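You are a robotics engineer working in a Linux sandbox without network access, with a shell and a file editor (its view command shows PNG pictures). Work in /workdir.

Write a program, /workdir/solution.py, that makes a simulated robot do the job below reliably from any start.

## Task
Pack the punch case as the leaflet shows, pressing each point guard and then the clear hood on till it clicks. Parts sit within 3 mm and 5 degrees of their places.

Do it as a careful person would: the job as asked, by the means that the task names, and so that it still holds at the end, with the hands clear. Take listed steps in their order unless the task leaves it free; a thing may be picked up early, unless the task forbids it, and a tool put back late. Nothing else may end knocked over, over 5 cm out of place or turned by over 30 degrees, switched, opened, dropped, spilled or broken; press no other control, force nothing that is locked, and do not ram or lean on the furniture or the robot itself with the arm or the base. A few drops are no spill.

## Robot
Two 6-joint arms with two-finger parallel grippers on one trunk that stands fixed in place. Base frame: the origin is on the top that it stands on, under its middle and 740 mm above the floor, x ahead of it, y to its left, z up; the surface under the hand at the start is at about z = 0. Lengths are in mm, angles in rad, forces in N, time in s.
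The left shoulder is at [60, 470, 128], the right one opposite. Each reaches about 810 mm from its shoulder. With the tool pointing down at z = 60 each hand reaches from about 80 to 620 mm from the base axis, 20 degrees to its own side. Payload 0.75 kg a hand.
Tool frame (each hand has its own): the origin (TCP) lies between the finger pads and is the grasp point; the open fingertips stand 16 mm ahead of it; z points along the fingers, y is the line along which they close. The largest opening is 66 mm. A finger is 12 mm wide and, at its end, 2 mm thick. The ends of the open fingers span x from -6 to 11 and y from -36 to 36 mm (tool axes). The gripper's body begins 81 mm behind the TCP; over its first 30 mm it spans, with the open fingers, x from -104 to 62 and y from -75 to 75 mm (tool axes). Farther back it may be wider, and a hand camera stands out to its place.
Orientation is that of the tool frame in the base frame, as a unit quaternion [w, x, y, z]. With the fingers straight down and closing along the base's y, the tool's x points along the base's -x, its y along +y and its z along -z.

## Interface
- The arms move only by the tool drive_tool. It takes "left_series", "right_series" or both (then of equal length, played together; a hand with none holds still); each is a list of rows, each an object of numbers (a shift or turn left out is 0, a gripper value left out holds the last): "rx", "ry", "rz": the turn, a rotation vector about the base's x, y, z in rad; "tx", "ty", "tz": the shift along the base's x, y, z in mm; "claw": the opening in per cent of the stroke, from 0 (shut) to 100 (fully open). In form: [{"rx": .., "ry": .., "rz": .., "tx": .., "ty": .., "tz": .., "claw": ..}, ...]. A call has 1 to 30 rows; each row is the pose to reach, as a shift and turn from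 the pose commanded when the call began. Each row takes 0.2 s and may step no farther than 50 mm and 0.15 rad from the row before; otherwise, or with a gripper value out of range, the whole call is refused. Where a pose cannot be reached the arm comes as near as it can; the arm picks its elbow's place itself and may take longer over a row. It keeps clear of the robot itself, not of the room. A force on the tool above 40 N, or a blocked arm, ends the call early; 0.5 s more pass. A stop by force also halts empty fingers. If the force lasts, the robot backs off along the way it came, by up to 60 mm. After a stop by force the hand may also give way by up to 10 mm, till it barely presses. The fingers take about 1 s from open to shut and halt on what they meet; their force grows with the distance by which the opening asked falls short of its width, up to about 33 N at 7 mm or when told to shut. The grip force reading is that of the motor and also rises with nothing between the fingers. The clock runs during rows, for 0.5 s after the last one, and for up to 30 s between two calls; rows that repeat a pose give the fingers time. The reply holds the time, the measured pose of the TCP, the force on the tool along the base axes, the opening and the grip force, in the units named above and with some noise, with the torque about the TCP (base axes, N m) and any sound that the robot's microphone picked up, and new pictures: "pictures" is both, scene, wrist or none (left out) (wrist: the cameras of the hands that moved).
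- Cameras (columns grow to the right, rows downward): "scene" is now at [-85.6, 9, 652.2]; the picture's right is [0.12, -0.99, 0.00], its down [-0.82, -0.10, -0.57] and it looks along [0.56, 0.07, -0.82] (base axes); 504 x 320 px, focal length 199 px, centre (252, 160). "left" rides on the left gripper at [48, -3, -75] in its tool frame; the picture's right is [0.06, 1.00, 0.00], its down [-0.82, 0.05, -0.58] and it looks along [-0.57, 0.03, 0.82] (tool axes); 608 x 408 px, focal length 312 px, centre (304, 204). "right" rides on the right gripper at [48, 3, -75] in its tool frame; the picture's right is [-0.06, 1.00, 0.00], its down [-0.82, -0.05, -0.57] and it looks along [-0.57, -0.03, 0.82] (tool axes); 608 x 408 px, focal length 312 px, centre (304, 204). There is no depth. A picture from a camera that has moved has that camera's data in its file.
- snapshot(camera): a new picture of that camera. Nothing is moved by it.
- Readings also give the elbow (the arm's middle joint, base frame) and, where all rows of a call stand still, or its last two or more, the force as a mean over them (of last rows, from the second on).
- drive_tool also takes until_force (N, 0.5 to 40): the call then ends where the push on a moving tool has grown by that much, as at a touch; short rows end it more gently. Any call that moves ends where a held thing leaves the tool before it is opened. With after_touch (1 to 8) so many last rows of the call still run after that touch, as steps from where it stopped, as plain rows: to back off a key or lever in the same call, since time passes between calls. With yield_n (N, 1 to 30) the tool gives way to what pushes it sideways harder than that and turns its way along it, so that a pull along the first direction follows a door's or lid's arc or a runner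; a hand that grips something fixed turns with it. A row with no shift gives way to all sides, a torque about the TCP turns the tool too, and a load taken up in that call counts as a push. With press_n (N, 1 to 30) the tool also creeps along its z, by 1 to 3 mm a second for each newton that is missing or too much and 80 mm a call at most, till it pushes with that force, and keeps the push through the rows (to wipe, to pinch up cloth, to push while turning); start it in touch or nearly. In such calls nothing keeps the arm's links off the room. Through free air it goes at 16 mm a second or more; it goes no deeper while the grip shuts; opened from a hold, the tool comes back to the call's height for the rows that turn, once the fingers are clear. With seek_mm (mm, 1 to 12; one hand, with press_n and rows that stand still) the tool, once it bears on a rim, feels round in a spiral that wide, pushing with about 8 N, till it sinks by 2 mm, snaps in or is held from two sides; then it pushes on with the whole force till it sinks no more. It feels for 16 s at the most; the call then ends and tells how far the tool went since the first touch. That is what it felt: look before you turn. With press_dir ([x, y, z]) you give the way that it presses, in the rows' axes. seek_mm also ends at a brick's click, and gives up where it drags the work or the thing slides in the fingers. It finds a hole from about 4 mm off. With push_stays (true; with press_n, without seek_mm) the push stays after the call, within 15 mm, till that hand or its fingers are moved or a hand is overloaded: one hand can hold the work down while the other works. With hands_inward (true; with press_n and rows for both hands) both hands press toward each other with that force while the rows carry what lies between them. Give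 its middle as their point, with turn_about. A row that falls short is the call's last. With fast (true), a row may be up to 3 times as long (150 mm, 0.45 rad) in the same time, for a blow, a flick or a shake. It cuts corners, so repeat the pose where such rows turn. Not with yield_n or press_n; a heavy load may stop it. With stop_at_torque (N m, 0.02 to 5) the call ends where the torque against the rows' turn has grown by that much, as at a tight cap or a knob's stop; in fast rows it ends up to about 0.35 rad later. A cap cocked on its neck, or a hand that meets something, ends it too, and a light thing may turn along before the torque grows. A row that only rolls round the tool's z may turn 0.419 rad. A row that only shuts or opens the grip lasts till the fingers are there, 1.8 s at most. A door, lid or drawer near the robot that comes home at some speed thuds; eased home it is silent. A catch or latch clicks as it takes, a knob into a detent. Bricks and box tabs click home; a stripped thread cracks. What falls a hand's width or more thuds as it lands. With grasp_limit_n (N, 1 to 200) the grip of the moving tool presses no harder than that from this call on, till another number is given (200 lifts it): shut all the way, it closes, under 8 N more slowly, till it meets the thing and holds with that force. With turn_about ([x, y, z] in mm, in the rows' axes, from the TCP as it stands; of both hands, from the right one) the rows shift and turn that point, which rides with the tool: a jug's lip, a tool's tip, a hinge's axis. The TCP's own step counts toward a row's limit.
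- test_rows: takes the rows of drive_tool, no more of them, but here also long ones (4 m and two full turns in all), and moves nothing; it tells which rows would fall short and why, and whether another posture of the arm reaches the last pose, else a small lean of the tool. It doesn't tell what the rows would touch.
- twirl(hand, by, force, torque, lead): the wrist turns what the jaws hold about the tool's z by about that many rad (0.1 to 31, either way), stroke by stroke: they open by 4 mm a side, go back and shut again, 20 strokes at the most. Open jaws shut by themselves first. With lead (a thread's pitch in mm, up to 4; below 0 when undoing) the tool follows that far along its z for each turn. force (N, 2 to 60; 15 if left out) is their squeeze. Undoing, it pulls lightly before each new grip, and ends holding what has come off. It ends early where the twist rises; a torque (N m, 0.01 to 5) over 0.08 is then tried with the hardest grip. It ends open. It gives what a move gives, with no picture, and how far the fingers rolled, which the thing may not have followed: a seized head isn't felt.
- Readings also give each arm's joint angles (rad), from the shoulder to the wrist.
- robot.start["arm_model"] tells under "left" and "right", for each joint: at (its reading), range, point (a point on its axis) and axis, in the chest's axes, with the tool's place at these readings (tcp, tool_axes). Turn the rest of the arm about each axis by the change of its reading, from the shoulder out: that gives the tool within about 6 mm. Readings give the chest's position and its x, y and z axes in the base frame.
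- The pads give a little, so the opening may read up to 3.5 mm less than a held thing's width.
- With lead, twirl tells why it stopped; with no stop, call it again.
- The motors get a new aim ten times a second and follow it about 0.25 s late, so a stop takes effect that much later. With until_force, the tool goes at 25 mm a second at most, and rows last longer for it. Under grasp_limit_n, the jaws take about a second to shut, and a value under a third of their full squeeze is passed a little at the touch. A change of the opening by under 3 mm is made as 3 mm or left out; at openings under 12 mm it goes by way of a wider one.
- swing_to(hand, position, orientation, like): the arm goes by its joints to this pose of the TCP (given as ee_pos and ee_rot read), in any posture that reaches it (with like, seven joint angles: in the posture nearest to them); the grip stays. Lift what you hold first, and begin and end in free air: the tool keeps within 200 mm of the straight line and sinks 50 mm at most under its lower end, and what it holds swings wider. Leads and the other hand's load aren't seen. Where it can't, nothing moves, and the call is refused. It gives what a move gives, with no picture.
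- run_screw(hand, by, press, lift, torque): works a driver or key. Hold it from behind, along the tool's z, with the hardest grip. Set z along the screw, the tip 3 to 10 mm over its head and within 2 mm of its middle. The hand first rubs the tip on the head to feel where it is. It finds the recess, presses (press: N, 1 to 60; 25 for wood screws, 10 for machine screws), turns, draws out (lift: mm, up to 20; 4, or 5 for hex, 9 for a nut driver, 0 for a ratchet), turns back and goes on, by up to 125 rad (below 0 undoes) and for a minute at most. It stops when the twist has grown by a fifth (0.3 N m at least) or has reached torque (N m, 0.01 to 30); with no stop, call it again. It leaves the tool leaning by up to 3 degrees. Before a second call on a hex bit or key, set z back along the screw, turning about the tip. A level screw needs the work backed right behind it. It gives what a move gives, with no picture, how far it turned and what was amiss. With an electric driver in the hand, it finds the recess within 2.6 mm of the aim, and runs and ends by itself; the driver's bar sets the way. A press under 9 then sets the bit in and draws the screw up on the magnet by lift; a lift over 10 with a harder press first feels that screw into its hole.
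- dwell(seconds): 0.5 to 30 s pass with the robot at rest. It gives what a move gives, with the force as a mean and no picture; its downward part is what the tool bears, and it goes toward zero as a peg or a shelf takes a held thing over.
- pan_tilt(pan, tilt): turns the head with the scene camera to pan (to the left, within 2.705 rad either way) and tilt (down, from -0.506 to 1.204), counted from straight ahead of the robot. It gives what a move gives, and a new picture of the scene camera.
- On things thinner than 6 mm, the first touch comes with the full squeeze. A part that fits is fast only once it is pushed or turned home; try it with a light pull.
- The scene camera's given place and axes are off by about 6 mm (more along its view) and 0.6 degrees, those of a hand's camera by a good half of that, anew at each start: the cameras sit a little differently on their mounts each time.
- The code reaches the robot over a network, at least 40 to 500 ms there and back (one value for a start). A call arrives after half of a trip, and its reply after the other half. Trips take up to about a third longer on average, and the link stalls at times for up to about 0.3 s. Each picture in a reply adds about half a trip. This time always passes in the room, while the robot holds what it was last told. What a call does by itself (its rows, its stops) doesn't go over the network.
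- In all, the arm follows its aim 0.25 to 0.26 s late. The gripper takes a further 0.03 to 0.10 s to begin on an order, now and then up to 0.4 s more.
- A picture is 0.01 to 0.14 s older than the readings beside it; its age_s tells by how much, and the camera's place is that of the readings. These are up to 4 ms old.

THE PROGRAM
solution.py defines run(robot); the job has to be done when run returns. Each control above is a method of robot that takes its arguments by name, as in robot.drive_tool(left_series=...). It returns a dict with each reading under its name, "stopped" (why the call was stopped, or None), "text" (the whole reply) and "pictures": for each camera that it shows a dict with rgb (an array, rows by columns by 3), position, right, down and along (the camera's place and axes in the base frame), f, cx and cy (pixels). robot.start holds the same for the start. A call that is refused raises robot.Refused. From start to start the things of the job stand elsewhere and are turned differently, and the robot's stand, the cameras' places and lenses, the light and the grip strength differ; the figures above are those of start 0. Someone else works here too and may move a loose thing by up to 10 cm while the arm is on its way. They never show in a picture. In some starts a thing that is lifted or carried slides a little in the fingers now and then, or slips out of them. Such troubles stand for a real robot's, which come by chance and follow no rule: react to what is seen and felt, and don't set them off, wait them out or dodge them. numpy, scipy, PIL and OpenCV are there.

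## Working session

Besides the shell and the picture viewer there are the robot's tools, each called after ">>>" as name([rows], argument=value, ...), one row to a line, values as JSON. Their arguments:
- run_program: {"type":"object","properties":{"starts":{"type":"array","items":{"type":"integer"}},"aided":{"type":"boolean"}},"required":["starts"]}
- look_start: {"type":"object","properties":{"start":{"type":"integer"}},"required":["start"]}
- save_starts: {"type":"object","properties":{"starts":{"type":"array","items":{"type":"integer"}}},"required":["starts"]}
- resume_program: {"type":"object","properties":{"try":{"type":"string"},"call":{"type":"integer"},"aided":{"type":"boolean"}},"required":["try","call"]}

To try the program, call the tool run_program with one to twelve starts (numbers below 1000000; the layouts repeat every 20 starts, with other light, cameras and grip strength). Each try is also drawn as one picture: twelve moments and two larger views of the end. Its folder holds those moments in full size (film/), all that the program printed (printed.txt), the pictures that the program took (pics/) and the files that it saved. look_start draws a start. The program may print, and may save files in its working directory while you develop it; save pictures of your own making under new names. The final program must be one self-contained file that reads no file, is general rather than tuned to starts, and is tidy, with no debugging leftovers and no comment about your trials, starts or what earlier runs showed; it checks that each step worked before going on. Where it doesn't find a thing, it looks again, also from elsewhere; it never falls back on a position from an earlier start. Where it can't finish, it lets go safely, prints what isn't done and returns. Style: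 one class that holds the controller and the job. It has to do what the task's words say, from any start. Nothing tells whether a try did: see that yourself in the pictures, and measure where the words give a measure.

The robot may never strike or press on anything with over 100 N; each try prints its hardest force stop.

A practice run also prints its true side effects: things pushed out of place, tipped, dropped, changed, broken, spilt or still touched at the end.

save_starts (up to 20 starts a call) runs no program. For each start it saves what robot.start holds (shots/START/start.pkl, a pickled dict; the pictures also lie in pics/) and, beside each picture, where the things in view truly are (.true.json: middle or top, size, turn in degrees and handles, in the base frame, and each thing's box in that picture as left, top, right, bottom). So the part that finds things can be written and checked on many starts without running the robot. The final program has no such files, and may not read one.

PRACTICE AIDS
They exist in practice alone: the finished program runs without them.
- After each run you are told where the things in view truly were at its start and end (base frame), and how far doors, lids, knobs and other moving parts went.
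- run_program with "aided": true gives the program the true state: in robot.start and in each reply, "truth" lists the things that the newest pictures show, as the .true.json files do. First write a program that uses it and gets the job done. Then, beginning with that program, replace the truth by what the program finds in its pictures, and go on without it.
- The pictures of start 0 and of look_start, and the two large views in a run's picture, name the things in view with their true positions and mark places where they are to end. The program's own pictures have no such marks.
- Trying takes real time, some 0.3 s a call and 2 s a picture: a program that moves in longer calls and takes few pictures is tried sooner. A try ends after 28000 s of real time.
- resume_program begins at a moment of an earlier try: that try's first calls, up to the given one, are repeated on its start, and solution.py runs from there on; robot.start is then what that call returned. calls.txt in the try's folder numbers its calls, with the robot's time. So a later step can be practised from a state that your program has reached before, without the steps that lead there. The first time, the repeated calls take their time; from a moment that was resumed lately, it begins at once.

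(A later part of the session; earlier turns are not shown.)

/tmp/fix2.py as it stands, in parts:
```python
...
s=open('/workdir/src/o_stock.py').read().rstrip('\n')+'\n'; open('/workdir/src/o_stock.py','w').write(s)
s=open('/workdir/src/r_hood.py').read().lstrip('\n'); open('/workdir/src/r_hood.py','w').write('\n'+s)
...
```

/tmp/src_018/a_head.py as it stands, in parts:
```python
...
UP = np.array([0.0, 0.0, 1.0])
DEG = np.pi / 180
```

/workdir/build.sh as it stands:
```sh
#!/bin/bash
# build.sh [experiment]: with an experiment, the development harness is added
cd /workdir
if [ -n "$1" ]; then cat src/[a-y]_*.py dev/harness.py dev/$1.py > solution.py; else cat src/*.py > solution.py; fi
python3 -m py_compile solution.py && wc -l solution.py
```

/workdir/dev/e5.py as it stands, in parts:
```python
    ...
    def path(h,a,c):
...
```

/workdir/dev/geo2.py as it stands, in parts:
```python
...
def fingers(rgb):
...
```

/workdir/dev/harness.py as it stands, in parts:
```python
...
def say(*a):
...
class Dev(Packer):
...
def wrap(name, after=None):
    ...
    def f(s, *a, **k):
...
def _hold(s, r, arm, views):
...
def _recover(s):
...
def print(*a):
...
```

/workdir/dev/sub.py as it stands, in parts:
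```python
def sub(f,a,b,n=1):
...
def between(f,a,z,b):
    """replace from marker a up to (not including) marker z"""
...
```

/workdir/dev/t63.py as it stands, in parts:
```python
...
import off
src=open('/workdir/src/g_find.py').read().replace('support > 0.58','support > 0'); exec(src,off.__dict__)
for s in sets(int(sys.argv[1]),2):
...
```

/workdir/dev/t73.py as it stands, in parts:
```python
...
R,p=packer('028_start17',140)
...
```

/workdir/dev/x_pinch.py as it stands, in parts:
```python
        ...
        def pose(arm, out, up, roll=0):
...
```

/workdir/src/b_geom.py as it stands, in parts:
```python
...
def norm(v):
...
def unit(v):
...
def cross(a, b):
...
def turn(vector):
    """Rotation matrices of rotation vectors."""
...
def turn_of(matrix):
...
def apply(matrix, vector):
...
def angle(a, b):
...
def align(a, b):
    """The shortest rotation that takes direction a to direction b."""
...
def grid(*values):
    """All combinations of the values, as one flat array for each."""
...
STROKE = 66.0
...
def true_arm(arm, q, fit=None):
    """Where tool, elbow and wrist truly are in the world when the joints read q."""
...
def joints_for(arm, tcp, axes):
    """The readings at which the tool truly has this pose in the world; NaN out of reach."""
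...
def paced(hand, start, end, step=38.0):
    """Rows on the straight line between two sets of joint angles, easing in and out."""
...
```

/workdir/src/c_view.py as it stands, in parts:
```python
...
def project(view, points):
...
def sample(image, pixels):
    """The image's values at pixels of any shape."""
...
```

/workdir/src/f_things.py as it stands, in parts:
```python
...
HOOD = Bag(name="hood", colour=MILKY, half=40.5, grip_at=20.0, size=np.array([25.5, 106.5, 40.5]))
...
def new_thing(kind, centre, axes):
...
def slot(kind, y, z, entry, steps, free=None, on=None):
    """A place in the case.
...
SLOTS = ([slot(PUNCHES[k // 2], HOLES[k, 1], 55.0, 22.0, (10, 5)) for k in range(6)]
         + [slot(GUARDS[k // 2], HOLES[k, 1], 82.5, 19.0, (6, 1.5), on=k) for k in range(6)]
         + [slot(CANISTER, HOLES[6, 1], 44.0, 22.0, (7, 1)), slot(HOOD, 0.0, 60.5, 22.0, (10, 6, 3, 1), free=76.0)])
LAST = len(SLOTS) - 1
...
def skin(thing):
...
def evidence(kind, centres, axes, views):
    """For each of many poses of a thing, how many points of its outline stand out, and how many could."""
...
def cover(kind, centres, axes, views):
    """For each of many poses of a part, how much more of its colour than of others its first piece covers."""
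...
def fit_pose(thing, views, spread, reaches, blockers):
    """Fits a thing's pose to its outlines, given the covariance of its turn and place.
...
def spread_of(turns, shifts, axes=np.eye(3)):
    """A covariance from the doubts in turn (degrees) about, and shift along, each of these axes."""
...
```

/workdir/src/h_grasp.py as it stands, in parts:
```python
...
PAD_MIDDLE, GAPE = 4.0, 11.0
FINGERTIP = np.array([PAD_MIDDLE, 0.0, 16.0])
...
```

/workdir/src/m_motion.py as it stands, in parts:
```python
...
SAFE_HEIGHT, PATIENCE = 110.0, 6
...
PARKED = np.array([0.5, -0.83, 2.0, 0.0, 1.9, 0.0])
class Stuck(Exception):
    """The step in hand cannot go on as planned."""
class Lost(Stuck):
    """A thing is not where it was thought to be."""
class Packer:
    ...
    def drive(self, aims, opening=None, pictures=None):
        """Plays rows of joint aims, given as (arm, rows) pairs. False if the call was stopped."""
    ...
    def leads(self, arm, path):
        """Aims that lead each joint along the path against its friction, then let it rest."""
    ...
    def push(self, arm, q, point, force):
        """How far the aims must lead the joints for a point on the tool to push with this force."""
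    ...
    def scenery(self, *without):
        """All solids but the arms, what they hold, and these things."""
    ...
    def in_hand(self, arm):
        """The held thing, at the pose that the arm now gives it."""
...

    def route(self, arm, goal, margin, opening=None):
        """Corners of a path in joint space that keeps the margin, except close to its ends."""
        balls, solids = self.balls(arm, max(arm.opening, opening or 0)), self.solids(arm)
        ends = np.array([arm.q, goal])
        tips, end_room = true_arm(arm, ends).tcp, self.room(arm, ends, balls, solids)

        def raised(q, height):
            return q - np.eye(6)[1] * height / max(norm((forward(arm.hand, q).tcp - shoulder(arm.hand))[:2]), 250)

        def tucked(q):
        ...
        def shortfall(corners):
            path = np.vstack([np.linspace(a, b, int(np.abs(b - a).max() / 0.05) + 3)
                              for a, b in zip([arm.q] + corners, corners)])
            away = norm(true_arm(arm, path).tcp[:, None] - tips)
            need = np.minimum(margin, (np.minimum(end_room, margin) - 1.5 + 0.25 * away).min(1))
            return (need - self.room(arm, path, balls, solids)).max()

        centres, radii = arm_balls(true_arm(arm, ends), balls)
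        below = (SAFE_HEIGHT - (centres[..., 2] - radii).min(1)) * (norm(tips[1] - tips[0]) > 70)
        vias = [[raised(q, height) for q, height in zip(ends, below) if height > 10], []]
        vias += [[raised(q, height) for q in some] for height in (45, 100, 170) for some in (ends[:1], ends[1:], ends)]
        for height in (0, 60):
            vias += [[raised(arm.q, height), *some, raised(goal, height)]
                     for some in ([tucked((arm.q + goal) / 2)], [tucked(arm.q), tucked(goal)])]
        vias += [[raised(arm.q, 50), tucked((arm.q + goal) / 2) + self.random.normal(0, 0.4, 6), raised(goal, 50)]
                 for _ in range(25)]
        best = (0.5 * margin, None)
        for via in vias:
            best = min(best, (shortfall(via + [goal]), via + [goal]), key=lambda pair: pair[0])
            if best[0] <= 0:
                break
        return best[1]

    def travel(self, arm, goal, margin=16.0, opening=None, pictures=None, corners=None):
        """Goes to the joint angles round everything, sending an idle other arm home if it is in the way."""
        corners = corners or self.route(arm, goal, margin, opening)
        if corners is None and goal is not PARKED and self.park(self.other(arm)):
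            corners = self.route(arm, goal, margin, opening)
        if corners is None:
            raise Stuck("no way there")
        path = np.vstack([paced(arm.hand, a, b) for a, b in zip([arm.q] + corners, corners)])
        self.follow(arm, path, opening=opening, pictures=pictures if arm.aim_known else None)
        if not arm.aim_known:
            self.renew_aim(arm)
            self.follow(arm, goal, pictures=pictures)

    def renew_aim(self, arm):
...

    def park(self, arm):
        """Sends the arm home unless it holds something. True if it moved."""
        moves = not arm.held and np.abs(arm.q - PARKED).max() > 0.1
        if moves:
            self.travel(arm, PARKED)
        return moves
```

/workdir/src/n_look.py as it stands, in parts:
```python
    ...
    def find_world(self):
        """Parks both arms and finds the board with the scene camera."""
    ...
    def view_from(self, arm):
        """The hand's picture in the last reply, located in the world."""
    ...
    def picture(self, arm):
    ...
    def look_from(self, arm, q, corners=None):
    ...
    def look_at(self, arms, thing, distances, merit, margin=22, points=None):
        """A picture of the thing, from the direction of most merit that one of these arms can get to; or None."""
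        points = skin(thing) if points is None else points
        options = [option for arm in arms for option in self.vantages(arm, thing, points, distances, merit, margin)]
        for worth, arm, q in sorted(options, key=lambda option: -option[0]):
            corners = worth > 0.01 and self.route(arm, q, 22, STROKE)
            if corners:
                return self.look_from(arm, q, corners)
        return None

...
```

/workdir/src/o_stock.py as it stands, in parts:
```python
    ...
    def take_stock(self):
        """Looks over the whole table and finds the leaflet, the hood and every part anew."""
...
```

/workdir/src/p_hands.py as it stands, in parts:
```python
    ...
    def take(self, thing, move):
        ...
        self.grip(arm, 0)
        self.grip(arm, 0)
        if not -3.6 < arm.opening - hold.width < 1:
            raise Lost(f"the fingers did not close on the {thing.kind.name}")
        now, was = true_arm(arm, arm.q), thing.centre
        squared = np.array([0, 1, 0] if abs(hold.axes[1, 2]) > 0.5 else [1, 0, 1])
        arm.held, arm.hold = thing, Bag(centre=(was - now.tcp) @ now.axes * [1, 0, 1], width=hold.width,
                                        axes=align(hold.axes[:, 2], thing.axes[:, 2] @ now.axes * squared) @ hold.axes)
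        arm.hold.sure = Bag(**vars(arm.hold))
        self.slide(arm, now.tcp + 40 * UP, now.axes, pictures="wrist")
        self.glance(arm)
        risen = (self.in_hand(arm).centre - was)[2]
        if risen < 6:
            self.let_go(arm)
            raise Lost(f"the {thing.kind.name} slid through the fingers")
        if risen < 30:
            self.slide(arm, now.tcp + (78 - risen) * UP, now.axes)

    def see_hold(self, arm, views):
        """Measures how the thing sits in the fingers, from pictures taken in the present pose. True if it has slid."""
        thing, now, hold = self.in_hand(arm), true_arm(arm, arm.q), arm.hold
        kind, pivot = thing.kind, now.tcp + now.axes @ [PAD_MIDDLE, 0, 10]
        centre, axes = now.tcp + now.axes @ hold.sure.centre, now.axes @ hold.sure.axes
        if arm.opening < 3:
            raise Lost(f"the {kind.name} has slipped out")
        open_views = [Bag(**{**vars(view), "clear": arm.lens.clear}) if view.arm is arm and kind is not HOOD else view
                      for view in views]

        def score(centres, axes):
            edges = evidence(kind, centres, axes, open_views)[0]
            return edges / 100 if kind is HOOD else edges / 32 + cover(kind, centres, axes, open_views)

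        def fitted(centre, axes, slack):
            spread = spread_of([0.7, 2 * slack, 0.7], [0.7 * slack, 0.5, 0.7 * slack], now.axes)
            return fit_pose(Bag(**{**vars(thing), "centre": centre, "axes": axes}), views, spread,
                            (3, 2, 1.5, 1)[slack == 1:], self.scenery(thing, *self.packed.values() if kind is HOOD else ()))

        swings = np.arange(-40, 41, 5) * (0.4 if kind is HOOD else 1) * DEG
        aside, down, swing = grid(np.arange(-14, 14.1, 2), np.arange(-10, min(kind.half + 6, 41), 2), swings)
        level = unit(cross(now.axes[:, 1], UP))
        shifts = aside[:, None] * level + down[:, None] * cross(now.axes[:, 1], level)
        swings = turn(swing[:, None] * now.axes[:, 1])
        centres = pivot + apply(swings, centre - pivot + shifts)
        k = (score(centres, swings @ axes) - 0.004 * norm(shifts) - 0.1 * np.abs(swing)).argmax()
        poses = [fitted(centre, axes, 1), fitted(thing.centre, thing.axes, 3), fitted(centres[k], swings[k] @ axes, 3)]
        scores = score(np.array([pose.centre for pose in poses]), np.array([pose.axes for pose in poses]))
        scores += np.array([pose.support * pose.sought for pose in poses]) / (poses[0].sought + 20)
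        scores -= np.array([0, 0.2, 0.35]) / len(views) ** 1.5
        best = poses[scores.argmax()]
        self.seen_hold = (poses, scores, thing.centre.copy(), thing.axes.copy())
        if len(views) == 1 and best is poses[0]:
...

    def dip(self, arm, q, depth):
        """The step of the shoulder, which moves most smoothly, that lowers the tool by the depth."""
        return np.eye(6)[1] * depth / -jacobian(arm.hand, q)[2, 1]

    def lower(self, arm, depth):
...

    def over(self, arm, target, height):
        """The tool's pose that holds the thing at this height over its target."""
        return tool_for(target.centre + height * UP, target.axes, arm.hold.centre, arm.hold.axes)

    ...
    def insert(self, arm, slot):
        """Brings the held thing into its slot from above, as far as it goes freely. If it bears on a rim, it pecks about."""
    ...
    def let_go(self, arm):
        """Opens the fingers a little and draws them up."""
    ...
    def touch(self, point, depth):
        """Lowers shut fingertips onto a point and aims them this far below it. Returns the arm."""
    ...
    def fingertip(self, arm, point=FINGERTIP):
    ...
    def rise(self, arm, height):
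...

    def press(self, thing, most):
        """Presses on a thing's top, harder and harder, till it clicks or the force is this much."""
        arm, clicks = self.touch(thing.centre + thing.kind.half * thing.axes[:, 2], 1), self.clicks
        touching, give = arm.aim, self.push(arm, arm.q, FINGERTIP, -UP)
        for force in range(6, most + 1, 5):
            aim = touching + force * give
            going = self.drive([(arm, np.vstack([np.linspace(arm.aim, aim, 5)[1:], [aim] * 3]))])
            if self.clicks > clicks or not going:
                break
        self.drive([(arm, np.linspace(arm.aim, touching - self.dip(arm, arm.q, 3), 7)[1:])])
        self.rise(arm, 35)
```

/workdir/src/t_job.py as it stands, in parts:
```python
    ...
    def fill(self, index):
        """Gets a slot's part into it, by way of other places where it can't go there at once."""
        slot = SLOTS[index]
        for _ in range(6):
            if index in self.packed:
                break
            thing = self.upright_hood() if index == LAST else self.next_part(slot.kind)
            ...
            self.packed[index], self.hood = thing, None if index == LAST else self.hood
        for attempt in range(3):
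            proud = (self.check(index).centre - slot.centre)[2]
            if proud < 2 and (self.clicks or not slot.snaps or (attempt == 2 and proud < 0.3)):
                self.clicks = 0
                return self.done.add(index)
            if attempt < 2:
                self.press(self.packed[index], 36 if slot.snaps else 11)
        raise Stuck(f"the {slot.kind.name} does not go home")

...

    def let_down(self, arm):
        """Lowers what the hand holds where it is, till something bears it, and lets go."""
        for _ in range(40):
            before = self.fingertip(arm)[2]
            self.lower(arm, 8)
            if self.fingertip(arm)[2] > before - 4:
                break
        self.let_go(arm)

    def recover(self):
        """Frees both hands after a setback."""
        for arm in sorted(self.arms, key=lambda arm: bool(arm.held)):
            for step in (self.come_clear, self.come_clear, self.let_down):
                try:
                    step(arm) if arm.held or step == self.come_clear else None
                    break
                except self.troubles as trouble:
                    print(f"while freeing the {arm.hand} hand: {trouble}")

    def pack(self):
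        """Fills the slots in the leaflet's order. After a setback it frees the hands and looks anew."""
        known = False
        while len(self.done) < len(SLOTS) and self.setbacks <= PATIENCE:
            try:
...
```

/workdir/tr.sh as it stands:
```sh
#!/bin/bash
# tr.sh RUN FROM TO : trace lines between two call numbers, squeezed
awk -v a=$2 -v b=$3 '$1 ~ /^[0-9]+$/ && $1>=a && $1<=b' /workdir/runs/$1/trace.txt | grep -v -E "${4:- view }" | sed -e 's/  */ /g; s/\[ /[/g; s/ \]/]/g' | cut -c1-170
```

```bash
cd /workdir; cp -r src /tmp/src_028; cat > /tmp/e1.py <<'E'
import sys; sys.path.insert(0,'/workdir/dev')
from sub import *
# --- holds
open('/workdir/src/g_find.py','a').write('''

def held_part(part, tool, views, blockers):
    """The pose of a part between the fingers: where it is thought to be, unless it has clearly slid or swung."""
    kind, pivot = part.kind, tool.tcp + tool.axes @ [PAD_MIDDLE, 0, 10]
    open_views = [Bag(**{**vars(views[0]), "clear": views[0].arm.lens.clear}), *views[1:]]

    def score(centres, axes):
        return evidence(kind, centres, axes, open_views)[0] / 32 + cover(kind, centres, axes, open_views)

    def fitted(centre, axes, slack):
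        spread = spread_of([0.7, 2 * slack, 0.7], [0.7 * slack, 0.5, 0.7 * slack], tool.axes)
        return fit_pose(new_thing(kind, centre, axes), views, spread, (3, 2, 1.5, 1)[slack == 1:], blockers)

    aside, down, swing = grid(np.arange(-14, 14.1, 2), np.arange(-10, kind.half + 6, 2), np.arange(-40, 41, 5) * DEG)
    level = unit(cross(tool.axes[:, 1], UP))
    shifts = aside[:, None] * level + down[:, None] * cross(tool.axes[:, 1], level)
    swings = turn(swing[:, None] * tool.axes[:, 1])
    centres = pivot + apply(swings, part.centre - pivot + shifts)
    k = (score(centres, swings @ part.axes) - 0.004 * norm(shifts) - 0.1 * np.abs(swing)).argmax()
    poses = [fitted(part.centre, part.axes, 1), fitted(part.centre, part.axes, 3), fitted(centres[k], swings[k] @ part.axes, 3)]
    scores = score(np.array([pose.centre for pose in poses]), np.array([pose.axes for pose in poses]))
    scores += np.array([pose.support * pose.sought for pose in poses]) / (poses[0].sought + 20)
    best = poses[(scores - np.array([0, 0.2, 0.35]) / len(views) ** 1.5).argmax()]
    return part if best is poses[0] and len(views) == 1 else best


def held_hood(hood, tool, view):
    """The pose of the hood between the fingers, from where its upper edges show against them."""
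    (side, along), down = grid((-1, 1), np.arange(-6, 7)), np.arange(-8, 26)
    top, up = hood.centre + HOOD.half * hood.axes[:, 2], hood.axes[:, 2]
    middle = tool.tcp + tool.axes[:, 2] * ((top - down[:, None] * up - tool.tcp) @ up / (tool.axes[:, 2] @ up))[:, None]
    edges = middle[:, None] + np.c_[side * HOOD.size[0], along] @ hood.axes[:, :2].T
    dulled, bare = (sample(view.rgb, project(view, edges + way * up)).mean(-1) + 0.04 for way in (-1.2, 1.2))
    slid = down[np.log(dulled / bare).mean(1).argmax()]
    return new_thing(HOOD, hood.centre - slid * (abs(slid) > 1) * up, hood.axes)
''')
between('src/p_hands.py','    def see_hold(','    def dip(','''    def see_hold(self, arm, views):
        """The held thing's pose, from the hand's own picture and any others taken in its present pose."""
        thing, tool = self.in_hand(arm), true_arm(arm, arm.q)
        if arm.opening < 3:
            raise Lost(f"the {thing.kind.name} has slipped out")
        seen = held_hood(thing, tool, views[0]) if thing.kind is HOOD else held_part(thing, tool, views, self.scenery())
        return seen, norm(seen.centre - thing.centre) > 3 or angle(seen.axes[:, 2], thing.axes[:, 2]) > 6 * DEG

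    def glance(self, arm):
        """Checks the hold in the hand's last picture, and measures it if it seems to have slid. True if it has."""
        return self.see_hold(arm, [self.view_from(arm)])[1] and self.watch(arm)

    def watch(self, arm):
        """Measures the hold; a part's also with the other hand, from across the fingers. True if it has slid."""
        thing, across = self.in_hand(arm), true_arm(arm, arm.q).axes[:, 1]
        points = skin(thing)
        points = np.repeat(points, np.where(points[:, 2] < thing.centre[2] - 2, 4, 1), 0)
        side = thing.kind is not HOOD and self.look_at([self.other(arm)], thing, (150, 300),
                                                       lambda ways: 0.05 + (ways @ across) ** 2, 26, points)
        seen, slid = self.see_hold(arm, [self.picture(arm)] + ([side] if side else []))
        now = true_arm(arm, arm.q)
        arm.hold.centre, arm.hold.axes = (seen.centre - now.tcp) @ now.axes, now.axes.T @ seen.axes
        return slid

''')
sub('src/p_hands.py','        arm.hold.sure = Bag(**vars(arm.hold))\n','')
sub('src/p_hands.py','''    def over(self,''','''    def descend(self, arm, depth):
        """Lowers the tool in short steps till something bears it, by this depth at most."""
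        for _ in range(int(depth / 4.5)):
            before = self.fingertip(arm)[2]
            self.lower(arm, 5)
            if self.fingertip(arm)[2] > before - 2.5:
                break

    def over(self,''')
between('src/p_hands.py','    def press(self','        touching, give','''    def press(self, thing, slot):
        """Presses on the top of the thing in a slot, harder and harder, till it clicks or must be home."""
        top = thing.centre + thing.kind.half * thing.axes[:, 2] + max((slot.centre - thing.centre)[2] + 1, 0) * UP
        arm, clicks = self.touch(top, 1), self.clicks
''')
sub('src/p_hands.py','range(6, most + 1, 5)','range(6, 37 if slot.snaps else 12, 5)')
sub('src/t_job.py','self.press(self.packed[index], 36 if slot.snaps else 11)','self.press(self.packed[index], slot)')
sub('src/t_job.py','''        for attempt in range(3):
            proud''','''        for attempt in range(3):
            if index == LAST and not self.clicks:
                self.level_hood(slot)
            proud''')
between('src/t_job.py','    def let_down(','    def pack(','''    def let_down(self, arm):
        """Lowers what the hand holds where it is, till something bears it, and lets go."""
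        if arm.held:
            self.descend(arm, 350)
            self.let_go(arm)

    def recover(self):
        """Frees both hands after a setback."""
        for arm in sorted(self.arms, key=lambda arm: bool(arm.held)):
            for step in (self.come_clear, self.come_clear, self.let_down):
                if self.attempt(step, arm):
                    break

    def attempt(self, step, *things):
        """Runs a step. False, with a word on why, if it could not be done."""
        try:
            step(*things)
        except self.troubles as trouble:
            print(f"setback: {trouble}")
            return False
        return True

''')
open('/workdir/src/r_hood.py','a').write('''
    def level_hood(self, slot):
        """Feels whether one end of the hood rides on the foot, and if so wiggles it that way till it drops."""
        top = slot.centre + [0, 40, HOOD.half]
        arm = self.touch(top + 14 * UP, -3)
        self.descend(arm, 23)
        proud, now, steps = self.fingertip(arm)[2] - top[2], true_arm(arm, arm.q), np.arange(1, 25)
        if proud > 4.5:
            shifts = np.c_[3 * np.sin(steps * np.pi / 4), 0.6 * steps * np.sign(proud - slot.entry / 2), 0 * steps]
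            aims = self.leads(arm, joints_for(arm, now.tcp + shifts, now.axes))[0]
            self.drive([(arm, aims + self.push(arm, arm.q, FINGERTIP, -10 * UP))])
        self.rise(arm, 35)
''')
# --- routes
sub('src/m_motion.py','''    def route(self, arm, goal, margin, opening=None):
        """Corners of a path in joint space that keeps the margin, except close to its ends."""''','''    def route(self, arm, goal, margin, opening=None, search=False):
        """Corners of a path in joint space that keeps the margin, except close to its ends; or None."""''')
sub('src/m_motion.py','''                              for a, b in zip([arm.q] + corners, corners)])
            away''','''                              for a, b in zip(corners, corners[1:])])
            away''')
between('src/m_motion.py','        vias += [[raised(arm.q, 50), tucked','        path = np.vstack([paced(arm.hand, a, b) for','''        best = (0.5 * margin, None)
        for via in vias:
            best = min(best, (shortfall([arm.q, *via, goal]), [*via, goal]), key=lambda pair: pair[0])
            if best[0] <= 0:
                break
        if search and not best[1]:
            return detour(arm.q, goal, lambda *corners: shortfall(corners) < 0.2 * margin, self.random)
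        return best[1]

    def travel(self, arm, goal, margin=16.0, opening=None, pictures=None, corners=None):
        """Goes to the joint angles round everything, sending an idle other arm home if it is in the way."""
        corners, other = corners or self.route(arm, goal, margin, opening), self.other(arm)
        if not corners:
            home = not other.held and self.route(other, PARKED, 16, search=True)
            if home:
                self.travel(other, PARKED, corners=home)
            corners = self.route(arm, goal, margin, opening, search=True)
        if not corners:
            raise Stuck("no way there")
''')
between('src/m_motion.py','    def park(self',None,'''    def park(self, arm):
        """Sends the arm home unless it holds something."""
        if not arm.held and np.abs(arm.q - PARKED).max() > 0.1:
            self.travel(arm, PARKED)

''')
open('/workdir/src/d_room.py','a').write('''

def detour(start, goal, free, random):
    """Corners of a free way between two postures, found by growing a tree of free stretches from each; or None."""
    def nearest(tree, q):
        return min(tree, key=lambda way: norm(way[-1] - q))

    trees = [[[start]], [[goal]]]
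    for k in range(600):
        aim = start + (goal - start) * random.uniform(size=6) + random.normal(0, 0.5, 6)
        way = nearest(trees[k % 2], aim)
        way = way + [way[-1] + (aim - way[-1]) * min(1, random.uniform(0.15, 0.7) / norm(aim - way[-1]))]
        if free(*way[-2:]):
            trees[k % 2].append(way)
            way = (way + nearest(trees[1 - k % 2], way[-1])[::-1])[::-1 if k % 2 else 1]
            corners = [0]
            while corners[-1] is not None and corners[-1] < len(way) - 1:
                corners.append(next((j for j in range(len(way) - 1, corners[-1], -1) if free(way[corners[-1]], way[j])), None))
            if corners[-1]:
                return [way[j] for j in corners[1:]]
    return None
''')
sub('src/n_look.py','''        for worth, arm, q in sorted(options, key=lambda option: -option[0]):
            corners = worth > 0.01 and self.route(arm, q, 22, STROKE)
            if corners:
                return self.look_from(arm, q, corners)
''','''        for search in (False, True):
            for worth, arm, q in sorted(options, key=lambda option: -option[0])[:2 if search else None]:
                corners = worth > 0.01 and self.route(arm, q, 22, STROKE, search)
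                if corners:
                    return self.look_from(arm, q, corners)
''')
E
python3 /tmp/e1.py; grep -n "def detour" -A22 src/d_room.py >/dev/null; sed -n '/def pack/,$p' src/t_job.py
```

```text
    def pack(self):
        """Fills the slots in the leaflet's order. After a setback it frees the hands and looks anew."""
        known = False
        while len(self.done) < len(SLOTS) and self.setbacks <= PATIENCE:
            try:
                if not self.world.origin.any():
                    self.find_world()
                if not known:
                    self.take_stock()
                known = True
                self.fill(min(set(range(len(SLOTS))) - self.done))
                self.setbacks = 0
            except self.troubles as trouble:
                print(f"setback: {trouble}")
                self.setbacks, known = self.setbacks + 1, False
                self.recover()
        for arm in self.arms:
            try:
                self.park(arm)
            except self.troubles as trouble:
                print(f"the {arm.hand} arm stays where it is: {trouble}")
        missing = [slot.kind.name for index, slot in enumerate(SLOTS) if index not in self.done]
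        print("not done: " + ", ".join(missing) if missing else "the case is packed")
```

```bash
cd /workdir; cat > /tmp/e2.py <<'E'
import sys; sys.path.insert(0,'/workdir/dev')
from sub import *
between('src/d_room.py','        if free(*way[-2:]):',None,'''        if free(*way[-2:]):
            trees[k % 2].append(way)
            rest = nearest(trees[1 - k % 2], way[-1])[::-1]
            if free(way[-1], rest[0]):
                way, corners = (way + rest)[::-1 if k % 2 else 1][1:], [start]
                while way:
                    far = max((j for j, q in enumerate(way) if free(corners[-1], q)), default=0)
                    corners, way = corners + [way[far]], way[far + 1:]
                return corners[1:]
    return None
''')
between('src/t_job.py','    def pack(self):',"        missing = ",'''    def advance(self):
        """Fills the next slot. At first and after a setback it looks over the table before."""
        if not self.world.origin.any():
            self.find_world()
        if self.setbacks or not self.views:
            self.take_stock()
        self.fill(min(set(range(len(SLOTS))) - self.done))

    def pack(self):
        """Fills the slots in the leaflet's order, and sends the arms home."""
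        while len(self.done) < len(SLOTS) and self.setbacks <= PATIENCE:
            self.setbacks = 0 if self.attempt(self.advance) else self.setbacks + 1
            if self.setbacks:
                self.recover()
        for arm in self.arms:
            self.attempt(self.park, arm)
''')
between('dev/harness.py','def _hold(','wrap(\'see_hold\'','''def _hold(s, r, arm, views):
    t, t0 = r[0], s.in_hand(arm); T = true_arm(arm, arm.q).axes
    say('hold n%d' % len(views), r[1], 'd %s turn %s sup %.2f/%d' % (((t.centre - t0.centre) @ T).round(1), np.degrees(turn_of(align(t0.axes[:, 2], t.axes[:, 2])) @ T).round(1), t.support, getattr(t, 'sought', 0)), 'open', arm.opening)
    s.marks.append(('hold', [k for k, v in enumerate(s.shots) if any(v.n == w.n for w in views)], t.kind.name, t.centre.copy(), t.axes.copy(), t0.centre.copy(), t0.axes.copy()))
''')
between('dev/harness.py','def _recover(s):',None,'''def print(*a):
    if sys.exc_info()[1]: say('SETBACK', *a, [f.name for f in traceback.extract_tb(sys.exc_info()[2]) if f.name not in ('f', '_fill')][1:])
    else: say('PRINT', *a)
    builtins.print(*a)
wrap('descend', lambda s, r, arm, d: say('descended', s.fingertip(arm), s.reply[arm.hand + '_ft_force']))
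wrap('level_hood', lambda s, r, slot: say('levelled'))
_detour = detour
def detour(*a):
    t = time.process_time(); r = _detour(*a); say('DETOUR', r and len(r), '%.1f s' % (time.process_time() - t)); return r
''')
E
python3 /tmp/e2.py; cat dev/x_late.py; cd dev; cat >> t73.py <<'E'
for k in range(6):
    t0=time.time();r=p.route(a,PARKED,16,search=True);print(time.time()-t0,r and np.array(r))
E
python3 t73.py | tail -32
```

```text
_cs = closed_side
def closed_side(hood, views, blockers):
    v = _cs(hood, views, blockers); say('side vote', v)
    return -v if views[0].arm.world.origin[0] < 230 else v
def experiment(p):
    p.packed = {k: new_thing(s.kind, s.centre, s.axes) for k, s in enumerate(SLOTS[:LAST])}; p.done = set(range(LAST))
    globals()['PATIENCE'] = 1
    p.pack()
left [ 1.12  0.64  1.    0.04  1.34 -0.14] [12.8] [array([ 0.5 , -0.83,  2.  ,  0.  ,  1.9 ,  0.  ])]
right [ 1.5   0.87  0.97 -0.97  1.04  1.42] [25.9] None
[-217.88 -165.13  274.14] [-192.7   122.8   193.75]
[-140.14  304.46  332.81] [-11.93  33.9  313.94]
137 [ 1.55  0.17  2.12 -1.13  0.89  1.87]
138 [ 1.57  0.2   2.15 -1.28  0.91  2.03]
139 [ 1.51  0.76  1.01 -0.74  1.77  1.99]
140 [ 1.5   0.87  0.97 -0.97  1.04  1.42]
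[25.9  18.17 15.86 20.31 23.34 21.14 19.39 18.23 17.84 18.35 19.88 22.52]
[ 25.9  -21.   -36.89 -49.55 -40.06 -27.9   26.62  40.    40.    40.    40.    40.  ]
0.007879018783569336
2.5772953033447266 [[ 1.54  0.65  1.17 -0.54  1.26  1.07]
 [ 1.5  -0.13  1.7   0.11  1.62  0.99]
 [ 0.5  -0.83  2.    0.    1.9   0.  ]]
4.443454265594482 None
1.7483034133911133 [[ 1.54  0.48  1.39 -0.53  1.24  0.82]
 [ 1.57  0.15  1.46 -0.59  1.32  0.8 ]
 [ 0.5  -0.83  2.    0.    1.9   0.  ]]
1.6082971096038818 [[ 1.47  0.5   1.43 -0.14  0.9   1.13]
 [ 1.47  0.15  1.69 -0.12  1.04  0.95]
 [ 1.42 -0.32  1.49 -0.01  1.43  0.09]
 [ 0.5  -0.83  2.    0.    1.9   0.  ]]
3.8450088500976562 [[ 1.47  0.52  1.28 -0.18  1.39  0.95]
 [ 1.48  0.35  1.68 -0.38  1.55  0.52]
 [ 1.65  0.42  2.04 -0.16  1.8   0.9 ]
 [ 0.5  -0.83  2.    0.    1.9   0.  ]]
1.2650036811828613 [[ 1.51  0.67  1.19 -0.7   1.18  1.43]
 [ 1.39  0.27  1.59  0.24  1.61  0.24]
 [ 1.15 -0.35  1.96 -0.17  1.24  0.58]
 [ 0.5  -0.83  2.    0.    1.9   0.  ]]
```

```bash
cd /workdir; cat > dev/x_cock.py <<'E'
def experiment(p):
    p.packed = {k: new_thing(s.kind, s.centre, s.axes) for k, s in enumerate(SLOTS[:LAST])}; p.done = set(range(LAST))
    p.find_world(); p.take_stock()
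    p.packed[LAST] = new_thing(HOOD, SLOTS[LAST].centre + 9 * UP, np.eye(3)); p.hood = None
    globals()['PATIENCE'] = 1
    p.pack()
E
./build.sh x_cock
```

```text
2444 solution.py
```

>>> resume_program(try="028_start6", call=675)

```text
start 6: the program ran to its end; ended at 2742 s after 68 calls; force stops 0; side effects: none; picture: runs/029_start6/film.png
truly, at the start (base frame, mm): small order punch middle [164.0, 117.0, 48.0], turned -90.0 degrees; small order punch middle [216.0, 165.0, 48.0], turned -90.0 degrees; medium order punch middle [164.0, 213.0, 48.0], turned -90.0 degrees; medium order punch middle [216.0, 117.0, 48.0], turned -90.0 degrees; large order punch middle [328.0, 4.0, 47.0], turned -50.0 degrees; large order punch middle [200.0, 260.0, 35.0], turned 119.0 degrees; silica gel canister middle [321.0, -63.0, 36.0], turned 162.0 degrees; red point guard middle [102.0, -146.0, 19.0], turned 162.0 degrees; yellow point guard middle [57.0, -130.0, 8.0], turned -136.0 degrees; yellow point guard middle [263.0, -143.0, 20.0], turned -153.0 degrees; green point guard middle [234.0, -321.0, 24.0], turned 101.0 degrees; green point guard middle [261.0, 11.0, 24.0], turned 12.0 degrees; clear case hood middle [323.0, 178.0, 38.0], turned 93.0 degrees; punch case leaflet middle [475.0, -40.0, 133.0], turned -90.0 degrees; case foot middle [190.0, -40.0, 27.0], turned -90.0 degrees; punch case board middle [210.0, -40.0, 11.0], turned -90.0 degrees
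truly, at the end (base frame, mm): small order punch middle [189.0, 47.0, 55.0], turned -80.0 degrees; small order punch middle [189.0, 18.0, 55.0], turned -88.0 degrees; medium order punch middle [190.0, -41.0, 55.0], turned -89.0 degrees; medium order punch middle [190.0, -12.0, 55.0], turned -102.0 degrees; large order punch middle [189.0, -70.0, 55.0], turned 89.0 degrees; silica gel canister middle [190.0, -127.0, 44.0], turned 176.0 degrees; red point guard middle [189.0, 18.0, 83.0], turned -11.0 degrees; red point guard middle [189.0, 47.0, 83.0], turned -8.0 degrees; yellow point guard middle [190.0, -41.0, 83.0], turned -101.0 degrees; yellow point guard middle [190.0, -12.0, 83.0], turned -91.0 degrees; green point guard middle [189.0, -70.0, 83.0], turned 125.0 degrees; green point guard middle [189.0, -98.0, 83.0], turned -47.0 degrees; clear case hood middle [190.0, -40.0, 60.0], turned 90.0 degrees; cloth middle [126.0, -720.0, 21.0], its own corners [[36.0, -805.0, 10.0], [36.0, -699.0, 7.0], [204.0, -715.0, 1.0], [138.0, -823.0, 6.0]], 23% lying open
the case is packed
```

```bash
cd /workdir; ./tr.sh 029_start6 24 80 ' view ' | cut -c1-150
```

```text
36 IN 13 True [0.18 0.03 4.06] tilt 0.6 sup 0.44/700
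36 stock leaflet [266. -0. 136.] [0.5 -0. 0.9] 0.92
36 stock None
36 === slot 13
39 settle 0.95 [-0.11 0.16 -1.42]
40 touch [0. 40. 115.] -3 [-0.51 40.85 118.42]
43 descended [-0.64 42.39 108.19] [-0.8, -4.3, 3.0]
45 levelled
48 IN 13 True [-0.56 -0.89 -0.29] tilt 0.6 sup 0.62/179
53 settle 1.00 [-0.29 0.75 -0.74]
54 touch [-0.67 -1.29 102.] 1 [-0.78 -2.29 101.21]
55 tip [-0.74 -2.32 101.] [3.4, 11.2, 10.1] lag [0. 12. 6. -2. 1. 1.]
56 tip [-0.83 -2.31 101.] [1.9, 5.9, 13.3] lag [0. 21. 12. -2. 1. 1.]
57 tip [-0.94 -2.4 100.82] [-1.4, -0.7, 12.0] lag [0. 32. 14. -2. 4. 1.]
58 tip [-1.04 -2.49 100.65] [3.4, 14.7, 24.4] lag [-0. 41. 20. -2. 4. 2.]
59 TEXT heard: snap
59 tip [-1.13 -2.19 99.77] [3.7, 13.7, 28.5] lag [-1. 51. 23. -2. 9. 2.]
60 tip [-0.88 -3.71 100.1] [-2.2, -7.3, -5.8] lag [0. -4. -7. -1. 3. 1.]
64 IN 13 True [0.06 0.2 -2.17] tilt 0.5 sup 0.55/152
67 PRINT the case is packed
67 real 116 cpu 17
```

```bash
cd /workdir; ./build.sh x_all; rm -rf runs/01[2-7]_*/pics runs/028_*/pics
```

```text
2440 solution.py
```

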